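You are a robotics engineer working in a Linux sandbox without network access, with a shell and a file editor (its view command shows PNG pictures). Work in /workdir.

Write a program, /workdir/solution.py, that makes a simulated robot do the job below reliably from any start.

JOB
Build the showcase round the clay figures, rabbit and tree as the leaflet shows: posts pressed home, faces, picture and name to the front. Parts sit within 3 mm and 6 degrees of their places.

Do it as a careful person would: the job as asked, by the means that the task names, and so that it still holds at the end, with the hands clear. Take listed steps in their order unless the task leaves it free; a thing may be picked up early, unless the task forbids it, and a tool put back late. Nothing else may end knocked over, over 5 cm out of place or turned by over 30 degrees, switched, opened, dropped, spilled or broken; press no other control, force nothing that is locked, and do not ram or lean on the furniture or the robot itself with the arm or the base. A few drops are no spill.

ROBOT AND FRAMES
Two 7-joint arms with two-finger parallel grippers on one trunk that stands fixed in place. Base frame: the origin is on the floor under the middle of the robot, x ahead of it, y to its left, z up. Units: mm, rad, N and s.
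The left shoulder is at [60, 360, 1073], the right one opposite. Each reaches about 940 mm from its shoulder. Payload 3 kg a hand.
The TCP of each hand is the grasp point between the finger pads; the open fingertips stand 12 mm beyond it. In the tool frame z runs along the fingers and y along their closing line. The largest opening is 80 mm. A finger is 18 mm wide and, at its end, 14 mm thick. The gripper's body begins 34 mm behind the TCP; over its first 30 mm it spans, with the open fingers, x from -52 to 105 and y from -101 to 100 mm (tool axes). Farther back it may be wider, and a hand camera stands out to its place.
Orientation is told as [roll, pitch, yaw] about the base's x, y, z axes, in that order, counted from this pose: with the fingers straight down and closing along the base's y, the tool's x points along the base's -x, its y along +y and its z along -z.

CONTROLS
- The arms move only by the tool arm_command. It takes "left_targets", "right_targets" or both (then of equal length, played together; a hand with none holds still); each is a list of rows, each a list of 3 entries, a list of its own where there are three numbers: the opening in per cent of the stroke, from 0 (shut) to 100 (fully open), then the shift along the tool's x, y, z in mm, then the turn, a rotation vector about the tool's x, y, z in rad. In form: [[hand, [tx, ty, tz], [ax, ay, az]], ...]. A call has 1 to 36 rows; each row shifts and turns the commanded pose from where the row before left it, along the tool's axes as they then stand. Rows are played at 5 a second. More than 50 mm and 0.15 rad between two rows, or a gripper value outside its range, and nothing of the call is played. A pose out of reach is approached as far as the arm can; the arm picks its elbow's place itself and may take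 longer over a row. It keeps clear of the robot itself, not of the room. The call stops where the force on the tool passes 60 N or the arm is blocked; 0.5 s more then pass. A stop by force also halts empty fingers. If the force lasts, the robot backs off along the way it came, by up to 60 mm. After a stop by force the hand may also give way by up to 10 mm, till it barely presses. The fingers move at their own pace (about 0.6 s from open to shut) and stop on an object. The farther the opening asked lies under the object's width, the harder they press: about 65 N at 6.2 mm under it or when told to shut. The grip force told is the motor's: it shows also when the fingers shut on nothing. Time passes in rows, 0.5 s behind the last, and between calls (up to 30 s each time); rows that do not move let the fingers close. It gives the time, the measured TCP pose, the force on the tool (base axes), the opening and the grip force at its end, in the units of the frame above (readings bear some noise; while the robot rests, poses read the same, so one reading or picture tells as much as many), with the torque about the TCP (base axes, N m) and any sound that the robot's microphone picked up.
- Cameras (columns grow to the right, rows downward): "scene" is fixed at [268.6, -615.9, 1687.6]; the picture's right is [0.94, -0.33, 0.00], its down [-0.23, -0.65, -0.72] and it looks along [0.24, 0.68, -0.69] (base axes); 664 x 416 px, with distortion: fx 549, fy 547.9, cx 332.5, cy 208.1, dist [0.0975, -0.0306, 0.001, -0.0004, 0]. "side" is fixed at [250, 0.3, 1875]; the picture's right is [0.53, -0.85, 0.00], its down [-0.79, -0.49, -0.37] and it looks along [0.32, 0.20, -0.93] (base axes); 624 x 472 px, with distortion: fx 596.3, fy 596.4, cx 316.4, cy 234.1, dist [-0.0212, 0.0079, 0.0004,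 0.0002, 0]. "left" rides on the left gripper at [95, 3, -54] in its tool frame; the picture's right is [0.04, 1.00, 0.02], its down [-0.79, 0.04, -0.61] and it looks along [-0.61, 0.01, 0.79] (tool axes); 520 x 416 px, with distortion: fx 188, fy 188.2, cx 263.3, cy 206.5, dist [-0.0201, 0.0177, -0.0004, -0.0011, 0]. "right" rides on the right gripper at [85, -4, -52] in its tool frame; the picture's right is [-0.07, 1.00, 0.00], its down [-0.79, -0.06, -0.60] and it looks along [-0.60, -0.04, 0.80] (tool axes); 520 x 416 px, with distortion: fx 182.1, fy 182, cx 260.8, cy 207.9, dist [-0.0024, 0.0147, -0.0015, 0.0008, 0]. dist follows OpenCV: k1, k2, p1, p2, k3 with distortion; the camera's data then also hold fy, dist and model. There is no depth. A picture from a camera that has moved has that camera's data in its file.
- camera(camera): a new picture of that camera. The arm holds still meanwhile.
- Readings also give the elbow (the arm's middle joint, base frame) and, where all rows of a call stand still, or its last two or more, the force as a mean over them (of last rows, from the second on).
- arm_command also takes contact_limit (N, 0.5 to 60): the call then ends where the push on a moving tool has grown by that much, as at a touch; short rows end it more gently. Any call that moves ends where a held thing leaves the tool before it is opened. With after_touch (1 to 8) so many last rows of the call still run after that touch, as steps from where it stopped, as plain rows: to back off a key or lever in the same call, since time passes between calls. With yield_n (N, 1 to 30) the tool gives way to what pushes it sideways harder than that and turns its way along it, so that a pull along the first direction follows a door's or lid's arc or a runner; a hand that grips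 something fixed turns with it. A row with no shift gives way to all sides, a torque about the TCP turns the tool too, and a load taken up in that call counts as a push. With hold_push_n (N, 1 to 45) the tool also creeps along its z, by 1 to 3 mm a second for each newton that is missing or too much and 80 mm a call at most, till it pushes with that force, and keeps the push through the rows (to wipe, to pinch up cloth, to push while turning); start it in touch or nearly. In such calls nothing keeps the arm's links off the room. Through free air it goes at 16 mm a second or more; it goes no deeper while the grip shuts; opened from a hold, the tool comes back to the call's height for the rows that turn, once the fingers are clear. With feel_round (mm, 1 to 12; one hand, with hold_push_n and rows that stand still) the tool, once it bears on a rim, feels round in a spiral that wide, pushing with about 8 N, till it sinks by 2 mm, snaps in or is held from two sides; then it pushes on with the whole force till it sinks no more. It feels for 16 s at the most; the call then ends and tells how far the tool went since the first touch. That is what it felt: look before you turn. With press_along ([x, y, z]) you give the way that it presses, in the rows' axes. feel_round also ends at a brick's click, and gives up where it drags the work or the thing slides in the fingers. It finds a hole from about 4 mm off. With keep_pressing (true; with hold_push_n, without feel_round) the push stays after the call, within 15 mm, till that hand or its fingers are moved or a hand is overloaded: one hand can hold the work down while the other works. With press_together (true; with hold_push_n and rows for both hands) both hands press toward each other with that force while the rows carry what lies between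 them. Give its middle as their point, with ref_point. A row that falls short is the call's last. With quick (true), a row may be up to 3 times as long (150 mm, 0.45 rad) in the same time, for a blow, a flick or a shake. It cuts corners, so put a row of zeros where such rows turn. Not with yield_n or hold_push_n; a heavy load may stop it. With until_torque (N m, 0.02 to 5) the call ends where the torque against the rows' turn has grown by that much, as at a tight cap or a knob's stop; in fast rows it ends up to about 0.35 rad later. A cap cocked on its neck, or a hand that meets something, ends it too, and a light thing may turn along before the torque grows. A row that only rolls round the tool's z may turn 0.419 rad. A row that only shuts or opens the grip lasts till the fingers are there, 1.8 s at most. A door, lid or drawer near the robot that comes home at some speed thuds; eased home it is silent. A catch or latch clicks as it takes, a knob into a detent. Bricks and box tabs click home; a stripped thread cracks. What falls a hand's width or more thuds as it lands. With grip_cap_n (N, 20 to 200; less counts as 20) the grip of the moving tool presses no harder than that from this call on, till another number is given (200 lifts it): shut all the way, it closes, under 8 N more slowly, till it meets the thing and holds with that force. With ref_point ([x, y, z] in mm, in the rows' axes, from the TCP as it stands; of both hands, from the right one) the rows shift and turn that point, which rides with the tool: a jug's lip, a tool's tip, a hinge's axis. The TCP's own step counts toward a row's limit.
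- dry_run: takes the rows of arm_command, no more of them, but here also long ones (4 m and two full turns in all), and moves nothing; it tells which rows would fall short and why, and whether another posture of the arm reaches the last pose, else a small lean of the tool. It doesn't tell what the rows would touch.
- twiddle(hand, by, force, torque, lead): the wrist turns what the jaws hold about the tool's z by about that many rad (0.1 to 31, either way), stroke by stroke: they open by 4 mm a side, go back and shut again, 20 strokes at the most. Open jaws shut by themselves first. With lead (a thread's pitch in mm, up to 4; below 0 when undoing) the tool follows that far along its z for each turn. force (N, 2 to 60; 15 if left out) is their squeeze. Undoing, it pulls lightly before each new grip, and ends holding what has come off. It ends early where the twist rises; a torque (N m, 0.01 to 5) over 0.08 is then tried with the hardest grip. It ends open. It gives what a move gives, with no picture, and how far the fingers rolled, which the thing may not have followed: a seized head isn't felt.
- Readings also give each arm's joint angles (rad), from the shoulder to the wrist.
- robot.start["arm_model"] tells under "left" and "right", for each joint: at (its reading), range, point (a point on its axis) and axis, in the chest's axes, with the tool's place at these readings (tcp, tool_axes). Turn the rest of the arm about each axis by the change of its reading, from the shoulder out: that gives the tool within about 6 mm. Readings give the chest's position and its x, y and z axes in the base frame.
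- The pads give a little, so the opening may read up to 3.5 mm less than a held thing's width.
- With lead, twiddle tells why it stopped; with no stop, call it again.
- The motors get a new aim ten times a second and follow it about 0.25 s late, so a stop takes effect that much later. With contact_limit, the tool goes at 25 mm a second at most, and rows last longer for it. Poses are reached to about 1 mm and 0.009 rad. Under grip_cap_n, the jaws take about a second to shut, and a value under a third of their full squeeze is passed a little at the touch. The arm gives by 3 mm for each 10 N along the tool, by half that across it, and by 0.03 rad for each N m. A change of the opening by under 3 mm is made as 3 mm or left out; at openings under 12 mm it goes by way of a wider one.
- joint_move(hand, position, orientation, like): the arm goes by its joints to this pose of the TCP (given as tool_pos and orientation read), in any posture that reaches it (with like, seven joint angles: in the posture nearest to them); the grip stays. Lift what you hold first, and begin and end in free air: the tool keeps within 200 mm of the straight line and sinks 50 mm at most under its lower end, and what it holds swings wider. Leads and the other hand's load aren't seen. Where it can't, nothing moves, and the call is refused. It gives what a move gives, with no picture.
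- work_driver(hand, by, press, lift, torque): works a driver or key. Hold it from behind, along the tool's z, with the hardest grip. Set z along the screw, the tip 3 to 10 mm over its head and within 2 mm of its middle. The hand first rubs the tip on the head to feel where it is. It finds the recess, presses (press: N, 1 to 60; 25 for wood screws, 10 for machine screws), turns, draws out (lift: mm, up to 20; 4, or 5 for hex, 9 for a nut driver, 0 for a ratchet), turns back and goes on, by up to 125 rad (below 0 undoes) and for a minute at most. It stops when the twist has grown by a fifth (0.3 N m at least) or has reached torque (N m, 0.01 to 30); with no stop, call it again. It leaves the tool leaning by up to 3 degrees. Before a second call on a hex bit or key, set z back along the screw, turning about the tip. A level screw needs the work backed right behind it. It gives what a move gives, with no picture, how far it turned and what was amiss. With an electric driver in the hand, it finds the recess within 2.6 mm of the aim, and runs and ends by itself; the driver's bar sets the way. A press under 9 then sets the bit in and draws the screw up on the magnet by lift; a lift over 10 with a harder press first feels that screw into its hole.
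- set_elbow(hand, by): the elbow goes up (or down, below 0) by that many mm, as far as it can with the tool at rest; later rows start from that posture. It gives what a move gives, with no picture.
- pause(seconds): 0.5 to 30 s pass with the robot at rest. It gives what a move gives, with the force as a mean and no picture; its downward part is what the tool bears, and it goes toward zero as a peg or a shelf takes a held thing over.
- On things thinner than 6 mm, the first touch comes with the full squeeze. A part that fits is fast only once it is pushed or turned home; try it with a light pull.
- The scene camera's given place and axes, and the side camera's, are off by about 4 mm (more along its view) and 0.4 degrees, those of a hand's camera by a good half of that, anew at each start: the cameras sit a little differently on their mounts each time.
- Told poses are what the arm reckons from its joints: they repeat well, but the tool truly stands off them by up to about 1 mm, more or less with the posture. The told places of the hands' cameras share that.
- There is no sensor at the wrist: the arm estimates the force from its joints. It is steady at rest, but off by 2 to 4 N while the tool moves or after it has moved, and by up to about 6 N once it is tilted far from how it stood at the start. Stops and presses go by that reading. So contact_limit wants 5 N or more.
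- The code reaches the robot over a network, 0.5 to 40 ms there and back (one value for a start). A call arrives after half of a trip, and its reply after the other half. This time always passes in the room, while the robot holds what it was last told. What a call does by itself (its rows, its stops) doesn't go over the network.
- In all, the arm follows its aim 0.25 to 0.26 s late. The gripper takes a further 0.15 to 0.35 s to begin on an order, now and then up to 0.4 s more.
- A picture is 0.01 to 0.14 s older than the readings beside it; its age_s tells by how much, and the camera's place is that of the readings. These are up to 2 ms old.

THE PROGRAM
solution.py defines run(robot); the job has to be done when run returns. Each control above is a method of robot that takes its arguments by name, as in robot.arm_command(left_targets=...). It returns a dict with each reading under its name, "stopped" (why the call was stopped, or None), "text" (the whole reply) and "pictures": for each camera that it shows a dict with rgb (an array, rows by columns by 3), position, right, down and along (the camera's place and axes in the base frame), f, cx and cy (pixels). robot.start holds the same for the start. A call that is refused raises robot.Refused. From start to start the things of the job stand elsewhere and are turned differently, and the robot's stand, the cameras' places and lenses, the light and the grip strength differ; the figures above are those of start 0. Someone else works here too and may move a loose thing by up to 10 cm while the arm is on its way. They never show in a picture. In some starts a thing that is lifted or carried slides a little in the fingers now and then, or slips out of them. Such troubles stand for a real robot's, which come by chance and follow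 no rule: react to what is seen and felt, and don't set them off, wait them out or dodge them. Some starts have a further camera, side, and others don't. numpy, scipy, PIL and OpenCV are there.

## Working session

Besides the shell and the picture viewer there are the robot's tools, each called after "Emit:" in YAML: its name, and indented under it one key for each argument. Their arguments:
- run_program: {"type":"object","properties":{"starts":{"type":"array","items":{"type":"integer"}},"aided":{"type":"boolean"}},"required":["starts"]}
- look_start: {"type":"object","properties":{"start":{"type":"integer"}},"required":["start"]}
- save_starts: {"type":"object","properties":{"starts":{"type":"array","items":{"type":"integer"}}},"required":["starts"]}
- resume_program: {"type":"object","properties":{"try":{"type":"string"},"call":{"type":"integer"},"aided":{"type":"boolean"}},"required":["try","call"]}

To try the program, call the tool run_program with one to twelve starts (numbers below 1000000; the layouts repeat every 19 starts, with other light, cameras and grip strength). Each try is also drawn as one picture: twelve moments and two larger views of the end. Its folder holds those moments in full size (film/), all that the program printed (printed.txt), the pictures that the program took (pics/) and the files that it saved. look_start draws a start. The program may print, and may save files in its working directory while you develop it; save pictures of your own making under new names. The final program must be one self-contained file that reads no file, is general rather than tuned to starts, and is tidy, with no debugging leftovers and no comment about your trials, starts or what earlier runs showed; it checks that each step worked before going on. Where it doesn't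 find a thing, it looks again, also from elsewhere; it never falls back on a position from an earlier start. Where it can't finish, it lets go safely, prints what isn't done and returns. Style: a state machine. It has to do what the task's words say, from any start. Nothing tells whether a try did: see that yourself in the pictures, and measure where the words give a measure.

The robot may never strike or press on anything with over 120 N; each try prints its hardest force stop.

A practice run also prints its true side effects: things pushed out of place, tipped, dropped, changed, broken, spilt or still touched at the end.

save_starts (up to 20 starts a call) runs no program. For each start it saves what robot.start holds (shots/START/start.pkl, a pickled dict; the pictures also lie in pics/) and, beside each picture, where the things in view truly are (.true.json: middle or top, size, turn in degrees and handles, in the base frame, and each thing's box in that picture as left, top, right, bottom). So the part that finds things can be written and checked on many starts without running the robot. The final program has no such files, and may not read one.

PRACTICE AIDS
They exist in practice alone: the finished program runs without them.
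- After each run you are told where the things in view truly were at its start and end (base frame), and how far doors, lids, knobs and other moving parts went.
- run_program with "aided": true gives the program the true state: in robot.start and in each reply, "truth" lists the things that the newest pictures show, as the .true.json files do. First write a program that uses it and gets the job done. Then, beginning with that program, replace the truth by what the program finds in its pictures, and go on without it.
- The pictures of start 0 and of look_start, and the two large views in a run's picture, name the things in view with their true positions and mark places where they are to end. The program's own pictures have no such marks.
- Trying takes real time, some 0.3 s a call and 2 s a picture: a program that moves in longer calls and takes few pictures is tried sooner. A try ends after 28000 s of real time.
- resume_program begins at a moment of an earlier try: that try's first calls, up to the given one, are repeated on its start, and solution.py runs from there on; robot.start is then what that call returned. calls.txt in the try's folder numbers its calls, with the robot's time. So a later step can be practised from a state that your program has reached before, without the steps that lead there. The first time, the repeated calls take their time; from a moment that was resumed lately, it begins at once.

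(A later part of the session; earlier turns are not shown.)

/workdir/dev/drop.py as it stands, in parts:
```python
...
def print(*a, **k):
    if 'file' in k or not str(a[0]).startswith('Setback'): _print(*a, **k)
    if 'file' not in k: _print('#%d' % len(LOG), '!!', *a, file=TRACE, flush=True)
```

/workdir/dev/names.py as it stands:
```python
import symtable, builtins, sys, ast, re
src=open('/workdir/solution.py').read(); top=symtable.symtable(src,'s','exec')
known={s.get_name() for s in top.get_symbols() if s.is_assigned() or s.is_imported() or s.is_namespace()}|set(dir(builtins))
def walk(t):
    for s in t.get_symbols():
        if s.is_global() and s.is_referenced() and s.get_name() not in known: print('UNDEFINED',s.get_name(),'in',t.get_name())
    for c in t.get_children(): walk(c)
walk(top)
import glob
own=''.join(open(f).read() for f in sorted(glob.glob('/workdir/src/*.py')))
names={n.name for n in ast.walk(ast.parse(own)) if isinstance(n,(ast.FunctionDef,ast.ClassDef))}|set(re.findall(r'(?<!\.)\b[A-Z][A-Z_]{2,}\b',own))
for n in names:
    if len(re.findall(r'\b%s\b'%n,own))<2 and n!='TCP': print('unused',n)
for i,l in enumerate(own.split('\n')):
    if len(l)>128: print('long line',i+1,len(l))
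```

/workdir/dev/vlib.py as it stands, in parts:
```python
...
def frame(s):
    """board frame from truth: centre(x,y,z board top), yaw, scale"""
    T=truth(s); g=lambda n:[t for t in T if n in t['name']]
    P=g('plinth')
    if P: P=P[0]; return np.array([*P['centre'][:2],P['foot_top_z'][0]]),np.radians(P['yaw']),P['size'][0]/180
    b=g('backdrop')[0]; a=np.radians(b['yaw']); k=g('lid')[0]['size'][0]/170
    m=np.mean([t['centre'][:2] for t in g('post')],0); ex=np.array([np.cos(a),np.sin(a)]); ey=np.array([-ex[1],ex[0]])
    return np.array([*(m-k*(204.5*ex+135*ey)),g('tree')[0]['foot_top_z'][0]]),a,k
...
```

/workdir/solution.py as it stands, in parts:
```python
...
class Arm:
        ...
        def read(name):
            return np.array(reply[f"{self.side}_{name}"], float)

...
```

```bash
cd /workdir && cat build.sh && ./build.sh && wc -l solution.py && python -c "import ast;ast.parse(open('solution.py').read())" && grep -n "open(\|trace\|truth\|pickle" solution.py | head -20
```

```text
#!/bin/bash
# build.sh            -> final program;  build.sh dev/x.py ... -> with logging and extra files
cd /workdir
if [ $# -eq 0 ]; then cat src/*.py > solution.py; else cat src/*.py "$@" dev/log.py > solution.py; fi
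python -m py_compile solution.py && wc -l solution.py
python dev/names.py
2029 solution.py
2029 solution.py
1698:    def in_the_open(self, part, stances):
1722:            goals += [(12, stand) for stand in self.in_the_open(part, part.stands())]
1723:            beds = [(20 + 2 * drop, bed.shifted(drop * UP)) for bed in self.in_the_open(part, part.beds()) for drop in (0, 5)]
```

Emit:
run_program:
  starts: [501,502,503,504,505,506,507,508,509,510]
  aided: false

```text
start 501: the program ran to its end; ended at 996 s after 515 calls; force stops 0; side effects: none; picture: runs/028_start501/film.png
truly, at the start (base frame, mm): pink clay figure middle [643.0, 204.0, 784.0], turned 118.0 degrees; purple clay figure middle [606.0, 128.0, 784.0], turned 30.0 degrees; green clay tree middle [607.0, 82.0, 787.0], turned -47.0 degrees; white clay rabbit middle [762.0, -50.0, 770.0], turned 129.0 degrees; painted blue backdrop middle [816.0, 110.0, 797.0], turned -102.0 degrees; wide clear pane middle [772.0, 119.0, 797.0], turned -102.0 degrees; narrow clear pane middle [727.0, 128.0, 797.0], turned -102.0 degrees; narrow clear pane middle [683.0, 138.0, 797.0], turned -102.0 degrees; showcase lid middle [558.0, -247.0, 767.0], turned -103.0 degrees; gold name plate middle [671.0, -273.0, 760.0], turned 78.0 degrees; grooved corner post middle [745.0, -216.0, 808.0], turned 78.0 degrees; grooved corner post middle [736.0, -261.0, 808.0], turned 78.0 degrees; grooved corner post middle [726.0, -307.0, 808.0], turned 81.0 degrees; grooved corner post middle [716.0, -352.0, 808.0], turned 81.0 degrees; oblong showcase plinth middle [640.0, -54.0, 755.0], turned -102.0 degrees; showcase work board middle [668.0, -66.0, 746.0], turned -102.0 degrees
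truly, at the end (base frame, mm): pink clay figure middle [652.0, -13.0, 802.0], turned -100.0 degrees; purple clay figure middle [644.0, -55.0, 802.0], turned -103.0 degrees; green clay tree middle [664.0, -104.0, 804.0], turned 10.0 degrees; white clay rabbit middle [619.0, -94.0, 787.0], turned -101.0 degrees; painted blue backdrop middle [701.0, -67.0, 816.0], turned -102.0 degrees; wide clear pane middle [601.0, -46.0, 816.0], turned -102.0 degrees; narrow clear pane middle [635.0, -130.0, 816.0], turned -12.0 degrees; narrow clear pane middle [666.0, 19.0, 816.0], turned -12.0 degrees; showcase lid middle [651.0, -55.0, 880.0], turned -102.0 degrees; gold name plate middle [580.0, -41.0, 773.0], turned -102.0 degrees; grooved corner post middle [685.0, -140.0, 816.0], turned 78.0 degrees; grooved corner post middle [716.0, 8.0, 816.0], turned 78.0 degrees; grooved corner post middle [617.0, 29.0, 816.0], turned 78.0 degrees; grooved corner post middle [586.0, -120.0, 816.0], turned 79.0 degrees; teal t-shirt middle [711.0, -576.0, 754.0], its own corners (two of the hem, then the upper outer ends) [[657.0, -588.0, 735.0], [716.0, -571.0, 734.0], [730.0, -643.0, 733.0], [692.0, -454.0, 734.0]], the middle of its top edge [763.0, -551.0, 734.0], 22% lying open; folded teal t-shirt middle [601.0, -823.0, 763.0], turned -101.0 degrees
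The showcase is built.

start 502: the program ran to its end; ended at 1066 s after 525 calls; force stops 0; side effects: none; picture: runs/028_start502/film.png
truly, at the start (base frame, mm): pink clay figure middle [491.0, 448.0, 792.0], turned -114.0 degrees; purple clay figure middle [519.0, 377.0, 792.0], turned -66.0 degrees; green clay tree middle [513.0, 324.0, 794.0], turned 41.0 degrees; white clay rabbit middle [710.0, 309.0, 778.0], turned 67.0 degrees; painted blue backdrop middle [705.0, 415.0, 804.0], turned -81.0 degrees; wide clear pane middle [663.0, 409.0, 804.0], turned -81.0 degrees; narrow clear pane middle [620.0, 402.0, 804.0], turned -81.0 degrees; narrow clear pane middle [577.0, 396.0, 804.0], turned -81.0 degrees; showcase lid middle [586.0, 3.0, 776.0], turned 115.0 degrees; gold name plate middle [704.0, 28.0, 769.0], turned 99.0 degrees; grooved corner post middle [750.0, 103.0, 814.0], turned 100.0 degrees; grooved corner post middle [757.0, 59.0, 814.0], turned 11.0 degrees; grooved corner post middle [764.0, 16.0, 814.0], turned 99.0 degrees; grooved corner post middle [770.0, -28.0, 814.0], turned 99.0 degrees; oblong showcase plinth middle [603.0, 211.0, 765.0], turned -81.0 degrees; showcase work board middle [632.0, 211.0, 756.0], turned -81.0 degrees
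truly, at the end (base frame, mm): pink clay figure middle [601.0, 251.0, 808.0], turned -82.0 degrees; purple clay figure middle [606.0, 211.0, 808.0], turned -82.0 degrees; green clay tree middle [641.0, 174.0, 810.0], turned 70.0 degrees; white clay rabbit middle [598.0, 167.0, 794.0], turned -80.0 degrees; painted blue backdrop middle [661.0, 219.0, 822.0], turned -81.0 degrees; wide clear pane middle [566.0, 205.0, 822.0], turned -81.0 degrees; narrow clear pane middle [603.0, 283.0, 822.0], turned 9.0 degrees; narrow clear pane middle [624.0, 141.0, 822.0], turned 9.0 degrees; showcase lid middle [614.0, 212.0, 883.0], turned -82.0 degrees; gold name plate middle [546.0, 201.0, 781.0], turned -81.0 degrees; grooved corner post middle [672.0, 148.0, 822.0], turned 99.0 degrees; grooved corner post middle [577.0, 134.0, 822.0], turned 9.0 degrees; grooved corner post middle [556.0, 276.0, 822.0], turned 99.0 degrees; grooved corner post middle [650.0, 290.0, 822.0], turned 9.0 degrees; red hat flower middle [735.0, 603.0, 760.0], turned -81.0 degrees; yellow doll collar middle [730.0, 666.0, 758.0], turned -81.0 degrees
The showcase is built.

start 503: the program ran to its end; ended at 1109 s after 591 calls; force stops 0; side effects: none; picture: runs/028_start503/film.png
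truly, at the start (base frame, mm): pink clay figure middle [445.0, 333.0, 788.0], turned 170.0 degrees; purple clay figure middle [451.0, 404.0, 788.0], turned 81.0 degrees; green clay tree middle [483.0, 294.0, 790.0], turned 68.0 degrees; white clay rabbit middle [646.0, 299.0, 774.0], turned 21.0 degrees; painted blue backdrop middle [639.0, 390.0, 799.0], turned -77.0 degrees; wide clear pane middle [598.0, 381.0, 799.0], turned -77.0 degrees; narrow clear pane middle [558.0, 371.0, 799.0], turned -77.0 degrees; narrow clear pane middle [517.0, 362.0, 799.0], turned -77.0 degrees; showcase lid middle [573.0, -10.0, 772.0], turned 10.0 degrees; gold name plate middle [666.0, 17.0, 766.0], turned 103.0 degrees; grooved corner post middle [706.0, 92.0, 809.0], turned 103.0 degrees; grooved corner post middle [715.0, 51.0, 809.0], turned 103.0 degrees; grooved corner post middle [725.0, 10.0, 809.0], turned 111.0 degrees; grooved corner post middle [734.0, -32.0, 809.0], turned 103.0 degrees; apple doll arm middle [571.0, 617.0, 761.0], turned -77.0 degrees; oblong showcase plinth middle [556.0, 186.0, 761.0], turned -77.0 degrees
truly, at the end (base frame, mm): pink clay figure middle [551.0, 225.0, 803.0], turned -80.0 degrees; purple clay figure middle [558.0, 188.0, 803.0], turned -79.0 degrees; green clay tree middle [595.0, 154.0, 805.0], turned 103.0 degrees; white clay rabbit middle [554.0, 144.0, 790.0], turned -76.0 degrees; painted blue backdrop middle [611.0, 199.0, 817.0], turned -77.0 degrees; wide clear pane middle [521.0, 178.0, 817.0], turned -77.0 degrees; narrow clear pane middle [550.0, 256.0, 817.0], turned 13.0 degrees; narrow clear pane middle [581.0, 121.0, 817.0], turned 13.0 degrees; showcase lid middle [566.0, 189.0, 875.0], turned -77.0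 degrees; gold name plate middle [501.0, 175.0, 777.0], turned -77.0 degrees; grooved corner post middle [536.0, 111.0, 817.0], turned -167.0 degrees; grooved corner post middle [626.0, 132.0, 817.0], turned 103.0 degrees; grooved corner post middle [505.0, 247.0, 817.0], turned 103.0 degrees; grooved corner post middle [595.0, 267.0, 817.0], turned 103.0 degrees; apple doll arm middle [571.0, 617.0, 761.0], turned -77.0 degrees; red hat flower middle [656.0, 586.0, 757.0], turned -77.0 degrees
Setback: the lid did not go in
The showcase is built.

start 504: the program ran to its end; ended at 1003 s after 504 calls; force stops 0; side effects: none; picture: runs/028_start504/film.png
truly, at the start (base frame, mm): pink clay figure middle [672.0, 56.0, 796.0], turned 91.0 degrees; purple clay figure middle [494.0, 266.0, 796.0], turned 16.0 degrees; green clay tree middle [473.0, 129.0, 798.0], turned 73.0 degrees; white clay rabbit middle [498.0, 185.0, 781.0], turned 118.0 degrees; painted blue backdrop middle [686.0, 199.0, 808.0], turned -91.0 degrees; wide clear pane middle [641.0, 200.0, 808.0], turned -91.0 degrees; narrow clear pane middle [596.0, 200.0, 808.0], turned -91.0 degrees; narrow clear pane middle [551.0, 201.0, 808.0], turned -91.0 degrees; showcase lid middle [514.0, -203.0, 779.0], turned -115.0 degrees; gold name plate middle [619.0, -199.0, 772.0], turned 89.0 degrees; grooved corner post middle [679.0, -130.0, 819.0], turned -176.0 degrees; grooved corner post middle [679.0, -176.0, 819.0], turned 89.0 degrees; grooved corner post middle [678.0, -222.0, 819.0], turned -87.0 degrees; grooved corner post middle [678.0, -268.0, 819.0], turned 89.0 degrees; oblong showcase plinth middle [546.0, 6.0, 767.0], turned -91.0 degrees; showcase work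 board middle [576.0, 1.0, 758.0], turned -91.0 degrees
truly, at the end (base frame, mm): pink clay figure middle [549.0, 47.0, 813.0], turned -92.0 degrees; purple clay figure middle [549.0, 6.0, 813.0], turned -91.0 degrees; green clay tree middle [578.0, -38.0, 815.0], turned 117.0 degrees; white clay rabbit middle [532.0, -38.0, 798.0], turned -92.0 degrees; painted blue backdrop middle [606.0, 4.0, 827.0], turned -91.0 degrees; wide clear pane middle [506.0, 6.0, 827.0], turned -91.0 degrees; narrow clear pane middle [556.0, -69.0, 827.0], turned 0.0 degrees; narrow clear pane middle [557.0, 81.0, 827.0], turned -1.0 degrees; showcase lid middle [556.0, 6.0, 890.0], turned -90.0 degrees; gold name plate middle [484.0, 6.0, 784.0], turned -91.0 degrees; grooved corner post middle [507.0, 81.0, 827.0], turned 179.0 degrees; grooved corner post middle [506.0, -68.0, 827.0], turned 180.0 degrees; grooved corner post middle [605.0, -69.0, 827.0], turned 0.0 degrees; grooved corner post middle [607.0, 80.0, 827.0], turned 179.0 degrees; pink doll bodice middle [679.0, 498.0, 769.0], turned -91.0 degrees; round doll plinth middle [724.0, 614.0, 804.0], turned -91.0 degrees
The showcase is built.

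start 505: the program ran to its end; ended at 1141 s after 578 calls; force stops 0; side effects: none; picture: runs/028_start505/film.png
truly, at the start (base frame, mm): pink clay figure middle [829.0, 0.0, 786.0], turned 97.0 degrees; purple clay figure middle [719.0, 171.0, 786.0], turned 73.0 degrees; green clay tree middle [674.0, 76.0, 788.0], turned 172.0 degrees; white clay rabbit middle [700.0, 129.0, 772.0], turned -112.0 degrees; painted blue backdrop middle [835.0, 101.0, 797.0], turned -102.0 degrees; wide clear pane middle [877.0, 92.0, 797.0], turned -102.0 degrees; narrow clear pane middle [793.0, 110.0, 797.0], turned -102.0 degrees; narrow clear pane middle [751.0, 119.0, 797.0], turned -102.0 degrees; showcase lid middle [635.0, -245.0, 769.0], turned 86.0 degrees; gold name plate middle [739.0, -270.0, 763.0], turned 78.0 degrees; grooved corner post middle [809.0, -216.0, 808.0], turned 78.0 degrees; grooved corner post middle [800.0, -259.0, 808.0], turned 78.0 degrees; grooved corner post middle [791.0, -302.0, 808.0], turned 78.0 degrees; grooved corner post middle [781.0, -345.0, 808.0], turned 78.0 degrees; oblong showcase plinth middle [710.0, -63.0, 758.0], turned -102.0 degrees; showcase work board middle [737.0, -74.0, 750.0], turned -102.0 degrees
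truly, at the end (base frame, mm): pink clay figure middle [723.0, -24.0, 802.0], turned -102.0 degrees; purple clay figure middle [714.0, -64.0, 802.0], turned -105.0 degrees; green clay tree middle [734.0, -111.0, 804.0], turned 177.0 degrees; white clay rabbit middle [691.0, -102.0, 788.0], turned -102.0 degrees; painted blue backdrop middle [768.0, -76.0, 816.0], turned -102.0 degrees; wide clear pane middle [878.0, 92.0, 797.0], turned -102.0 degrees; narrow clear pane middle [907.0, 266.0, 749.0], turned 6.0 degrees; narrow clear pane middle [735.0, 5.0, 816.0], turned -12.0 degrees; showcase lid middle [635.0, -245.0, 769.0], turned 86.0 degrees; gold name plate middle [739.0, -270.0, 763.0], turned 78.0 degrees; grooved corner post middle [659.0, -125.0, 816.0], turned 78.0 degrees; grooved corner post middle [689.0, 15.0, 816.0], turned 78.0 degrees; grooved corner post middle [783.0, -5.0, 816.0], turned 78.0 degrees; grooved corner post middle [753.0, -145.0, 816.0], turned 78.0 degrees; teal t-shirt middle [778.0, -584.0, 758.0], its own corners (two of the hem, then the upper outer ends) [[724.0, -596.0, 739.0], [783.0, -579.0, 738.0], [797.0, -651.0, 737.0], [759.0, -462.0, 738.0]], the middle of its top edge [830.0, -559.0, 738.0], 22% lying open; folded teal t-shirt middle [667.0, -831.0, 767.0], turned -101.0 degrees
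Setback: the narrow pane slipped out of the fingers
Setback: the left arm did not get there (stopped in row 6 (left hand): the held thing left the tool; the commanded pose is now the measured one)
Setback: the narrow pane was not found
Setback: the narrow pane was not found
Setback: the narrow pane was not found
Setback: the narrow pane was not found
Not done: narrow pane, wide pane, lid, name plate

start 506: the program ran to its end; ended at 1371 s after 657 calls; force stops 0; side effects: none; picture: runs/028_start506/film.png
truly, at the start (base frame, mm): pink clay figure middle [821.0, -93.0, 793.0], turned -5.0 degrees; purple clay figure middle [691.0, 47.0, 793.0], turned 172.0 degrees; green clay tree middle [676.0, -13.0, 796.0], turned 155.0 degrees; white clay rabbit middle [672.0, 94.0, 779.0], turned -109.0 degrees; painted blue backdrop middle [821.0, 24.0, 805.0], turned -100.0 degrees; wide clear pane middle [864.0, 17.0, 805.0], turned -100.0 degrees; narrow clear pane middle [779.0, 32.0, 805.0], turned -100.0 degrees; narrow clear pane middle [737.0, 40.0, 805.0], turned -100.0 degrees; showcase lid middle [625.0, -344.0, 777.0], turned -80.0 degrees; gold name plate middle [736.0, -347.0, 771.0], turned 80.0 degrees; grooved corner post middle [804.0, -292.0, 816.0], turned -102.0 degrees; grooved corner post middle [797.0, -335.0, 816.0], turned 80.0 degrees; grooved corner post middle [789.0, -378.0, 816.0], turned 80.0 degrees; grooved corner post middle [781.0, -421.0, 816.0], turned 80.0 degrees; oblong showcase plinth middle [701.0, -142.0, 766.0], turned -100.0 degrees; showcase work board middle [728.0, -152.0, 758.0], turned -100.0 degrees
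truly, at the end (base frame, mm): pink clay figure middle [711.0, -102.0, 810.0], turned -100.0 degrees; purple clay figure middle [705.0, -142.0, 810.0], turned -100.0 degrees; green clay tree middle [725.0, -189.0, 812.0], turned 155.0 degrees; white clay rabbit middle [682.0, -181.0, 796.0], turned -100.0 degrees; painted blue backdrop middle [758.0, -153.0, 823.0], turned -100.0 degrees; wide clear pane middle [665.0, -134.0, 823.0], turned -101.0 degrees; narrow clear pane middle [698.0, -214.0, 823.0], turned -11.0 degrees; narrow clear pane middle [725.0, -73.0, 823.0], turned -10.0 degrees; showcase lid middle [712.0, -143.0, 884.0], turned -100.0 degrees; gold name plate middle [645.0, -131.0, 782.0], turned -101.0 degrees; grooved corner post middle [772.0, -82.0, 823.0], turned -100.0 degrees; grooved corner post middle [652.0, -205.0, 823.0], turned 170.0 degrees; grooved corner post middle [678.0, -64.0, 823.0], turned 80.0 degrees; grooved corner post middle [746.0, -222.0, 823.0], turned 169.0 degrees; teal t-shirt middle [784.0, -661.0, 766.0], its own corners (two of the hem, then the upper outer ends) [[731.0, -675.0, 747.0], [789.0, -656.0, 746.0], [805.0, -728.0, 745.0], [762.0, -540.0, 746.0]], the middle of its top edge [835.0, -635.0, 746.0], 22% lying open; blue doll boot middle [951.0, 550.0, 769.0], turned -88.0 degrees
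Setback: the right arm did not get there (stopped in row 16 (right hand): the held thing left the tool; the commanded pose is now the measured one)
Setback: the right arm did not get there (stopped in row 33 (right hand): the held thing left the tool; the commanded pose is now the measured one)
Setback: the fingers did not get the name plate
The showcase is built.

start 507: the program ran to its end; ended at 1144 s after 584 calls; force stops 0; side effects: none; picture: runs/028_start507/film.png
truly, at the start (base frame, mm): pink clay figure middle [516.0, 164.0, 792.0], turned -153.0 degrees; purple clay figure middle [531.0, 224.0, 792.0], turned 125.0 degrees; green clay tree middle [510.0, 109.0, 794.0], turned 138.0 degrees; white clay rabbit middle [680.0, 16.0, 778.0], turned -110.0 degrees; painted blue backdrop middle [709.0, 129.0, 803.0], turned -100.0 degrees; wide clear pane middle [667.0, 137.0, 803.0], turned -100.0 degrees; narrow clear pane middle [626.0, 144.0, 803.0], turned -100.0 degrees; narrow clear pane middle [584.0, 151.0, 803.0], turned -100.0 degrees; showcase lid middle [474.0, -241.0, 776.0], turned -24.0 degrees; gold name plate middle [587.0, -229.0, 770.0], turned 80.0 degrees; grooved corner post middle [654.0, -174.0, 814.0], turned 169.0 degrees; grooved corner post middle [646.0, -217.0, 814.0], turned 80.0 degrees; grooved corner post middle [639.0, -259.0, 814.0], turned 80.0 degrees; grooved corner post middle [632.0, -301.0, 814.0], turned -9.0 degrees; showcase leaflet middle [817.0, -144.0, 876.0], turned -100.0 degrees; oblong showcase plinth middle [551.0, -28.0, 765.0], turned -100.0 degrees
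truly, at the end (base frame, mm): pink clay figure middle [559.0, 10.0, 808.0], turned -100.0 degrees; purple clay figure middle [552.0, -28.0, 808.0], turned -99.0 degrees; green clay tree middle [573.0, -74.0, 810.0], turned -164.0 degrees; white clay rabbit middle [531.0, -66.0, 794.0], turned -101.0 degrees; painted blue backdrop middle [606.0, -37.0, 821.0], turned -100.0 degrees; wide clear pane middle [514.0, -21.0, 821.0], turned -100.0 degrees; narrow clear pane middle [572.0, 40.0, 821.0], turned -10.0 degrees; narrow clear pane middle [546.0, -99.0, 821.0], turned -10.0 degrees; showcase lid middle [559.0, -29.0, 881.0], turned -100.0 degrees; gold name plate middle [493.0, -17.0, 781.0], turned -100.0 degrees; grooved corner post middle [593.0, -107.0, 821.0], turned 170.0 degrees; grooved corner post middle [526.0, 48.0, 821.0], turned 80.0 degrees; grooved corner post middle [618.0, 32.0, 821.0], turned 80.0 degrees; grooved corner post middle [501.0, -90.0, 821.0], turned -10.0 degrees; teal t-shirt middle [638.0, -546.0, 765.0], its own corners (two of the hem, then the upper outer ends) [[585.0, -560.0, 747.0], [643.0, -541.0, 745.0], [660.0, -612.0, 745.0], [615.0, -425.0, 745.0]], the middle of its top edge [689.0, -519.0, 745.0], 22% lying open; pink doll bodice middle [759.0, 437.0, 769.0], turned -100.0 degrees
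Setback: the rabbit seems to have been moved
The showcase is built.

start 508: the program ran to its end; ended at 1008 s after 521 calls; force stops 0; side effects: none; picture: runs/028_start508/film.png
truly, at the start (base frame, mm): pink clay figure middle [720.0, -14.0, 803.0], turned -40.0 degrees; purple clay figure middle [556.0, 212.0, 803.0], turned 95.0 degrees; green clay tree middle [529.0, 113.0, 805.0], turned 92.0 degrees; white clay rabbit middle [531.0, 161.0, 788.0], turned -108.0 degrees; painted blue backdrop middle [735.0, 110.0, 815.0], turned -104.0 degrees; wide clear pane middle [690.0, 121.0, 815.0], turned -104.0 degrees; narrow clear pane middle [646.0, 133.0, 815.0], turned -104.0 degrees; narrow clear pane middle [601.0, 144.0, 815.0], turned -104.0 degrees; showcase lid middle [459.0, -267.0, 785.0], turned 99.0 degrees; gold name plate middle [571.0, -270.0, 778.0], turned 76.0 degrees; grooved corner post middle [648.0, -216.0, 826.0], turned 161.0 degrees; grooved corner post middle [637.0, -262.0, 826.0], turned 76.0 degrees; grooved corner post middle [625.0, -307.0, 826.0], turned -12.0 degrees; grooved corner post middle [613.0, -353.0, 826.0], turned -104.0 degrees; oblong showcase plinth middle [549.0, -48.0, 773.0], turned -104.0 degrees; showcase work board middle [577.0, -61.0, 764.0], turned -104.0 degrees
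truly, at the end (base frame, mm): pink clay figure middle [563.0, -7.0, 820.0], turned -105.0 degrees; purple clay figure middle [552.0, -49.0, 820.0], turned -105.0 degrees; green clay tree middle [571.0, -100.0, 822.0], turned 135.0 degrees; white clay rabbit middle [526.0, -89.0, 805.0], turned -104.0 degrees; painted blue backdrop middle [609.0, -63.0, 835.0], turned -104.0 degrees; wide clear pane middle [511.0, -38.0, 835.0], turned -104.0 degrees; narrow clear pane middle [541.0, -125.0, 835.0], turned -14.0 degrees; narrow clear pane middle [579.0, 24.0, 835.0], turned -14.0 degrees; showcase lid middle [559.0, -50.0, 900.0], turned -104.0 degrees; gold name plate middle [489.0, -33.0, 791.0], turned -104.0 degrees; grooved corner post middle [591.0, -137.0, 835.0], turned 166.0 degrees; grooved corner post middle [492.0, -112.0, 835.0], turned 76.0 degrees; grooved corner post middle [628.0, 11.0, 835.0], turned -14.0 degrees; grooved corner post middle [529.0, 36.0, 835.0], turned -104.0 degrees; teal t-shirt middle [598.0, -572.0, 772.0], its own corners (two of the hem, then the upper outer ends) [[543.0, -582.0, 753.0], [603.0, -567.0, 751.0], [614.0, -640.0, 751.0], [584.0, -450.0, 751.0]], the middle of its top edge [651.0, -549.0, 752.0], 22% lying open; pink doll bodice middle [798.0, 400.0, 774.0], turned -104.0 degrees
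The showcase is built.

start 509: the program ran to its end; ended at 962 s after 503 calls; force stops 0; side effects: none; picture: runs/028_start509/film.png
truly, at the start (base frame, mm): pink clay figure middle [508.0, 121.0, 785.0], turned 100.0 degrees; purple clay figure middle [675.0, -19.0, 785.0], turned 125.0 degrees; green clay tree middle [519.0, 51.0, 787.0], turned -171.0 degrees; white clay rabbit middle [519.0, 181.0, 770.0], turned 150.0 degrees; painted blue backdrop middle [713.0, 92.0, 798.0], turned -93.0 degrees; wide clear pane middle [667.0, 94.0, 798.0], turned -93.0 degrees; narrow clear pane middle [621.0, 97.0, 798.0], turned -93.0 degrees; narrow clear pane middle [575.0, 99.0, 798.0], turned -93.0 degrees; showcase lid middle [533.0, -305.0, 768.0], turned -80.0 degrees; gold name plate middle [627.0, -314.0, 761.0], turned 87.0 degrees; grooved corner post middle [692.0, -245.0, 809.0], turned -91.0 degrees; grooved corner post middle [689.0, -292.0, 809.0], turned -1.0 degrees; grooved corner post middle [687.0, -339.0, 809.0], turned 87.0 degrees; grooved corner post middle [684.0, -386.0, 809.0], turned 87.0 degrees; oblong showcase plinth middle [561.0, -100.0, 756.0], turned -93.0 degrees; apple doll arm middle [698.0, 308.0, 754.0], turned -93.0 degrees
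truly, at the end (base frame, mm): pink clay figure middle [565.0, -58.0, 803.0], turned -95.0 degrees; purple clay figure middle [563.0, -100.0, 803.0], turned -94.0 degrees; green clay tree middle [591.0, -146.0, 805.0], turned -138.0 degrees; white clay rabbit middle [546.0, -145.0, 787.0], turned -95.0 degrees; painted blue backdrop middle [622.0, -104.0, 817.0], turned -93.0 degrees; wide clear pane middle [520.0, -98.0, 817.0], turned -93.0 degrees; narrow clear pane middle [567.0, -178.0, 817.0], turned -3.0 degrees; narrow clear pane middle [575.0, -24.0, 817.0], turned -3.0 degrees; showcase lid middle [572.0, -100.0, 882.0], turned -93.0 degrees; gold name plate middle [498.0, -96.0, 773.0], turned -93.0 degrees; grooved corner post middle [525.0, -21.0, 817.0], turned -93.0 degrees; grooved corner post middle [516.0, -174.0, 817.0], turned -3.0 degrees; grooved corner post middle [619.0, -180.0, 817.0], turned 87.0 degrees; grooved corner post middle [627.0, -27.0, 817.0], turned 87.0 degrees; teal t-shirt middle [712.0, -604.0, 754.0], its own corners (two of the hem, then the upper outer ends) [[660.0, -624.0, 735.0], [716.0, -598.0, 734.0], [741.0, -667.0, 733.0], [674.0, -487.0, 734.0]], the middle of its top edge [759.0, -571.0, 734.0], 22% lying open; blue doll boot middle [722.0, 619.0, 757.0], turned -81.0 degrees
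The showcase is built.

start 510: the program ran to its end; ended at 973 s after 514 calls; force stops 0; side effects: none; picture: runs/028_start510/film.png
truly, at the start (base frame, mm): pink clay figure middle [549.0, 244.0, 802.0], turned -178.0 degrees; purple clay figure middle [752.0, 138.0, 802.0], turned -69.0 degrees; green clay tree middle [546.0, 192.0, 805.0], turned 47.0 degrees; white clay rabbit middle [554.0, 287.0, 787.0], turned 156.0 degrees; painted blue backdrop middle [755.0, 261.0, 815.0], turned -86.0 degrees; wide clear pane middle [709.0, 258.0, 815.0], turned -86.0 degrees; narrow clear pane middle [663.0, 255.0, 815.0], turned -86.0 degrees; narrow clear pane middle [617.0, 252.0, 815.0], turned -86.0 degrees; showcase lid middle [595.0, -157.0, 785.0], turned 95.0 degrees; gold name plate middle [702.0, -146.0, 775.0], turned 90.0 degrees; grooved corner post middle [776.0, -76.0, 826.0], turned 99.0 degrees; grooved corner post middle [779.0, -123.0, 826.0], turned -91.0 degrees; grooved corner post middle [782.0, -170.0, 826.0], turned 10.0 degrees; grooved corner post middle [785.0, -217.0, 826.0], turned 94.0 degrees; apple doll arm middle [717.0, 480.0, 770.0], turned -86.0 degrees; pink doll bodice middle [724.0, 555.0, 774.0], turned -86.0 degrees
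truly, at the end (base frame, mm): pink clay figure middle [627.0, 95.0, 820.0], turned -86.0 degrees; purple clay figure middle [631.0, 53.0, 820.0], turned -86.0 degrees; green clay tree middle [664.0, 10.0, 822.0], turned 116.0 degrees; white clay rabbit middle [618.0, 5.0, 804.0], turned -85.0 degrees; painted blue backdrop middle [689.0, 56.0, 834.0], turned -86.0 degrees; wide clear pane middle [588.0, 48.0, 834.0], turned -86.0 degrees; narrow clear pane middle [633.0, 129.0, 834.0], turned 4.0 degrees; narrow clear pane middle [645.0, -24.0, 834.0], turned 4.0 degrees; showcase lid middle [639.0, 53.0, 899.0], turned 94.0 degrees; gold name plate middle [565.0, 47.0, 790.0], turned -86.0 degrees; grooved corner post middle [593.0, -28.0, 834.0], turned 94.0 degrees; grooved corner post middle [582.0, 126.0, 834.0], turned -86.0 degrees; grooved corner post middle [695.0, -20.0, 834.0], turned 4.0 degrees; grooved corner post middle [684.0, 133.0, 834.0], turned 94.0 degrees; pink doll bodice middle [724.0, 555.0, 774.0], turned -86.0 degrees; apple doll arm middle [717.0, 480.0, 770.0], turned -86.0 degrees
The showcase is built.
```

```bash
cd /workdir && cat > dev/judge.py <<'EOF'
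"""judge.py FILE : FILE holds 'start N' lines and 'truly, at the end' lines; prints errors against the fitted plinth frame."""
import re, sys, numpy as np
txt = open(sys.argv[1]).read()
for line in txt.strip().split('\n'):
    start, body = line.split(':', 1)
    items = [(m[1].strip(), np.array(eval(m[2])), float(m[3])) for m in re.finditer(r'([a-z ]+) (\[[^\]]+\]) (-?[\d.]+)', body)]
    posts = np.array([p for n, p, y in items if n == 'post'])
    yaw = np.radians([y for n, p, y in items if n == 'backdrop'][0])
    c = posts[:, :2].mean(0)
    def loc(p, yaw): 
        d = p[:2] - c
        return np.array([np.cos(yaw) * d[0] + np.sin(yaw) * d[1], -np.sin(yaw) * d[0] + np.cos(yaw) * d[1]])
    L = np.array([loc(p, yaw) for p in posts]); N = np.sign(L) * [75, 50]
    z = (L[:, 0] + 1j * L[:, 1]) @ np.conj(N[:, 0] + 1j * N[:, 1]) / (N ** 2).sum()
    k, yaw = abs(z), yaw + np.angle(z)
    z0 = posts[:, 2].mean()
    want = dict(pink=(-42, 2), purple=(0, 2), rabbit=(44, -13), tree=(44, 32), backdrop=(0, 60), wide=(0, -40), lid=(0, 10), plate=(0, -62))
    out = []
    for n, p, y in items:
        q = loc(p, yaw) + [0, 10 * k]
        w = want.get(n) or ((np.sign(q[0]) * 75, 10) if n == 'narrow' else (np.sign(q[0]) * 75, 60 if q[1] > 10 else -40))
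        e = np.linalg.norm(q - k * np.array(w))
        per = dict(post=90, narrow=180, wide=180, lid=180).get(n, 360)
        dy = (y - np.degrees(yaw) - (90 if n == 'narrow' else 0) + per / 2) % per - per / 2
        out.append(f"{n} {e:.1f}/{(p[2]-z0)/k:+.0f}/{'-' if n=='tree' else f'{dy:+.0f}'}")
    print(start, f'k {k:.3f}', ' '.join(out))
EOF
cat > /tmp/r028.txt <<'EOF'
501: pink [652,-13,802] -100; purple [644,-55,802] -103; tree [664,-104,804] 10; rabbit [619,-94,787] -101; backdrop [701,-67,816] -102; wide [601,-46,816] -102; narrow [635,-130,816] -12; narrow [666,19,816] -12; lid [651,-55,880] -102; plate [580,-41,773] -102; post [685,-140,816] 78; post [716,8,816] 78; post [617,29,816] 78; post [586,-120,816] 79
502: pink [601,251,808] -82; purple [606,211,808] -82; tree [641,174,810] 70; rabbit [598,167,794] -80; backdrop [661,219,822] -81; wide [566,205,822] -81; narrow [603,283,822] 9; narrow [624,141,822] 9; lid [614,212,883] -82; plate [546,201,781] -81; post [672,148,822] 99; post [577,134,822] 9; post [556,276,822] 99; post [650,290,822] 9
503: pink [551,225,803] -80; purple [558,188,803] -79; tree [595,154,805] 103; rabbit [554,144,790] -76; backdrop [611,199,817] -77; wide [521,178,817] -77; narrow [550,256,817] 13; narrow [581,121,817] 13; lid [566,189,875] -77; plate [501,175,777] -77; post [536,111,817] -167; post [626,132,817] 103; post [505,247,817] 103; post [595,267,817] 103
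504: pink [549,47,813] -92; purple [549,6,813] -91; tree [578,-38,815] 117; rabbit [532,-38,798] -92; backdrop [606,4,827] -91; wide [506,6,827] -91; narrow [556,-69,827] 0; narrow [557,81,827] -1; lid [556,6,890] -90; plate [484,6,784] -91; post [507,81,827] 179; post [506,-68,827] 180; post [605,-69,827] 0; post [607,80,827] 179
506: pink [711,-102,810] -100; purple [705,-142,810] -100; tree [725,-189,812] 155; rabbit [682,-181,796] -100; backdrop [758,-153,823] -100; wide [665,-134,823] -101; narrow [698,-214,823] -11; narrow [725,-73,823] -10; lid [712,-143,884] -100; plate [645,-131,782] -101; post [772,-82,823] -100; post [652,-205,823] 170; post [678,-64,823] 80; post [746,-222,823] 169
507: pink [559,10,808] -100; purple [552,-28,808] -99; tree [573,-74,810] -164; rabbit [531,-66,794] -101; backdrop [606,-37,821] -100; wide [514,-21,821] -100; narrow [572,40,821] -10; narrow [546,-99,821] -10; lid [559,-29,881] -100; plate [493,-17,781] -100; post [593,-107,821] 170; post [526,48,821] 80; post [618,32,821] 80; post [501,-90,821] -10
508: pink [563,-7,820] -105; purple [552,-49,820] -105; tree [571,-100,822] 135; rabbit [526,-89,805] -104; backdrop [609,-63,835] -104; wide [511,-38,835] -104; narrow [541,-125,835] -14; narrow [579,24,835] -14; lid [559,-50,900] -104; plate [489,-33,791] -104; post [591,-137,835] 166; post [492,-112,835] 76; post [628,11,835] -14; post [529,36,835] -104
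509: pink [565,-58,803] -95; purple [563,-100,803] -94; tree [591,-146,805] -138; rabbit [546,-145,787] -95; backdrop [622,-104,817] -93; wide [520,-98,817] -93; narrow [567,-178,817] -3; narrow [575,-24,817] -3; lid [572,-100,882] -93; plate [498,-96,773] -93; post [525,-21,817] -93; post [516,-174,817] -3; post [619,-180,817] 87; post [627,-27,817] 87
510: pink [627,95,820] -86; purple [631,53,820] -86; tree [664,10,822] 116; rabbit [618,5,804] -85; backdrop [689,56,834] -86; wide [588,48,834] -86; narrow [633,129,834] 4; narrow [645,-24,834] 4; lid [639,53,899] 94; plate [565,47,790] -86; post [593,-28,834] 94; post [582,126,834] -86; post [695,-20,834] 4; post [684,133,834] 94
EOF
python dev/judge.py /tmp/r028.txt
```

```text
501 k 1.011 pink 0.5/-14/+2 purple 1.3/-14/-1 tree 0.3/-12/- rabbit 0.6/-29/+1 backdrop 1.1/+0/-0 wide 0.7/+0/-0 narrow 0.5/+0/-0 narrow 0.7/+0/-0 lid 0.8/+63/-0 plate 0.3/-43/-0 post 0.3/+0/-0 post 0.2/+0/-0 post 0.2/+0/-0 post 0.3/+0/+1
502 k 0.957 pink 0.9/-15/-1 purple 0.2/-15/-1 tree 0.5/-13/- rabbit 0.3/-29/+1 backdrop 0.1/+0/+0 wide 0.5/+0/+0 narrow 0.1/+0/+0 narrow 0.4/+0/+0 lid 0.3/+64/-1 plate 0.8/-43/+0 post 0.3/+0/+0 post 0.1/+0/+0 post 0.3/+0/+0 post 0.4/+0/+0
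503 k 0.926 pink 1.5/-15/-3 purple 0.5/-15/-2 tree 0.6/-13/- rabbit 0.8/-29/+1 backdrop 0.7/+0/+0 wide 1.1/+0/+0 narrow 0.9/+0/+0 narrow 0.6/+0/+0 lid 0.6/+63/+0 plate 0.8/-43/+0 post 0.3/+0/+0 post 0.1/+0/+0 post 0.4/+0/+0 post 0.3/+0/+0
504 k 0.994 pink 0.9/-14/-1 purple 0.7/-14/-0 tree 0.3/-12/- rabbit 1.1/-29/-1 backdrop 1.5/+0/-0 wide 0.7/+0/-0 narrow 0.7/+0/+1 narrow 0.5/+0/-0 lid 0.3/+63/+1 plate 1.0/-43/-0 post 0.3/+0/-0 post 0.2/+0/+1 post 0.2/+0/+1 post 0.3/+0/-0
506 k 0.954 pink 0.9/-14/+1 purple 0.5/-14/+1 tree 0.7/-12/- rabbit 0.9/-28/+1 backdrop 1.4/+0/+1 wide 0.6/+0/-0 narrow 1.1/+0/-0 narrow 0.1/+0/+1 lid 0.3/+64/+1 plate 0.6/-43/-0 post 0.4/+0/+1 post 0.1/+0/+1 post 0.3/+0/+1 post 0.3/+0/-0
507 k 0.937 pink 0.8/-14/+0 purple 0.1/-14/+1 tree 0.7/-12/- rabbit 0.0/-29/-1 backdrop 0.7/+0/+0 wide 0.6/+0/+0 narrow 0.1/+0/+0 narrow 1.2/+0/+0 lid 0.6/+64/+0 plate 0.3/-43/+0 post 0.3/+0/+0 post 0.3/+0/+0 post 0.4/+0/+0 post 0.1/+0/+0
508 k 1.018 pink 0.5/-15/-1 purple 0.5/-15/-1 tree 0.6/-13/- rabbit 0.8/-29/+0 backdrop 0.4/+0/+0 wide 0.4/+0/+0 narrow 0.6/+0/+0 narrow 0.6/+0/+0 lid 1.1/+64/+0 plate 0.4/-43/+0 post 0.2/+0/+0 post 0.2/+0/+0 post 0.2/+0/+0 post 0.2/+0/+0
509 k 1.023 pink 1.3/-14/-2 purple 0.6/-14/-1 tree 1.0/-12/- rabbit 0.9/-29/-2 backdrop 1.0/+0/+0 wide 0.8/+0/+0 narrow 1.0/+0/+0 narrow 1.1/+0/+0 lid 0.6/+64/+0 plate 0.4/-43/+0 post 0.0/+0/+0 post 0.4/+0/+0 post 0.5/+0/+0 post 0.3/+0/+0
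510 k 1.025 pink 0.2/-14/-0 purple 1.1/-14/-0 tree 0.7/-12/- rabbit 1.1/-29/+1 backdrop 0.8/+0/-0 wide 1.2/+0/-0 narrow 0.4/+0/-0 narrow 1.0/+0/-0 lid 0.6/+63/-0 plate 0.4/-43/-0 post 0.4/+0/-0 post 0.3/+0/-0 post 0.3/+0/-0 post 0.1/+0/-0
```

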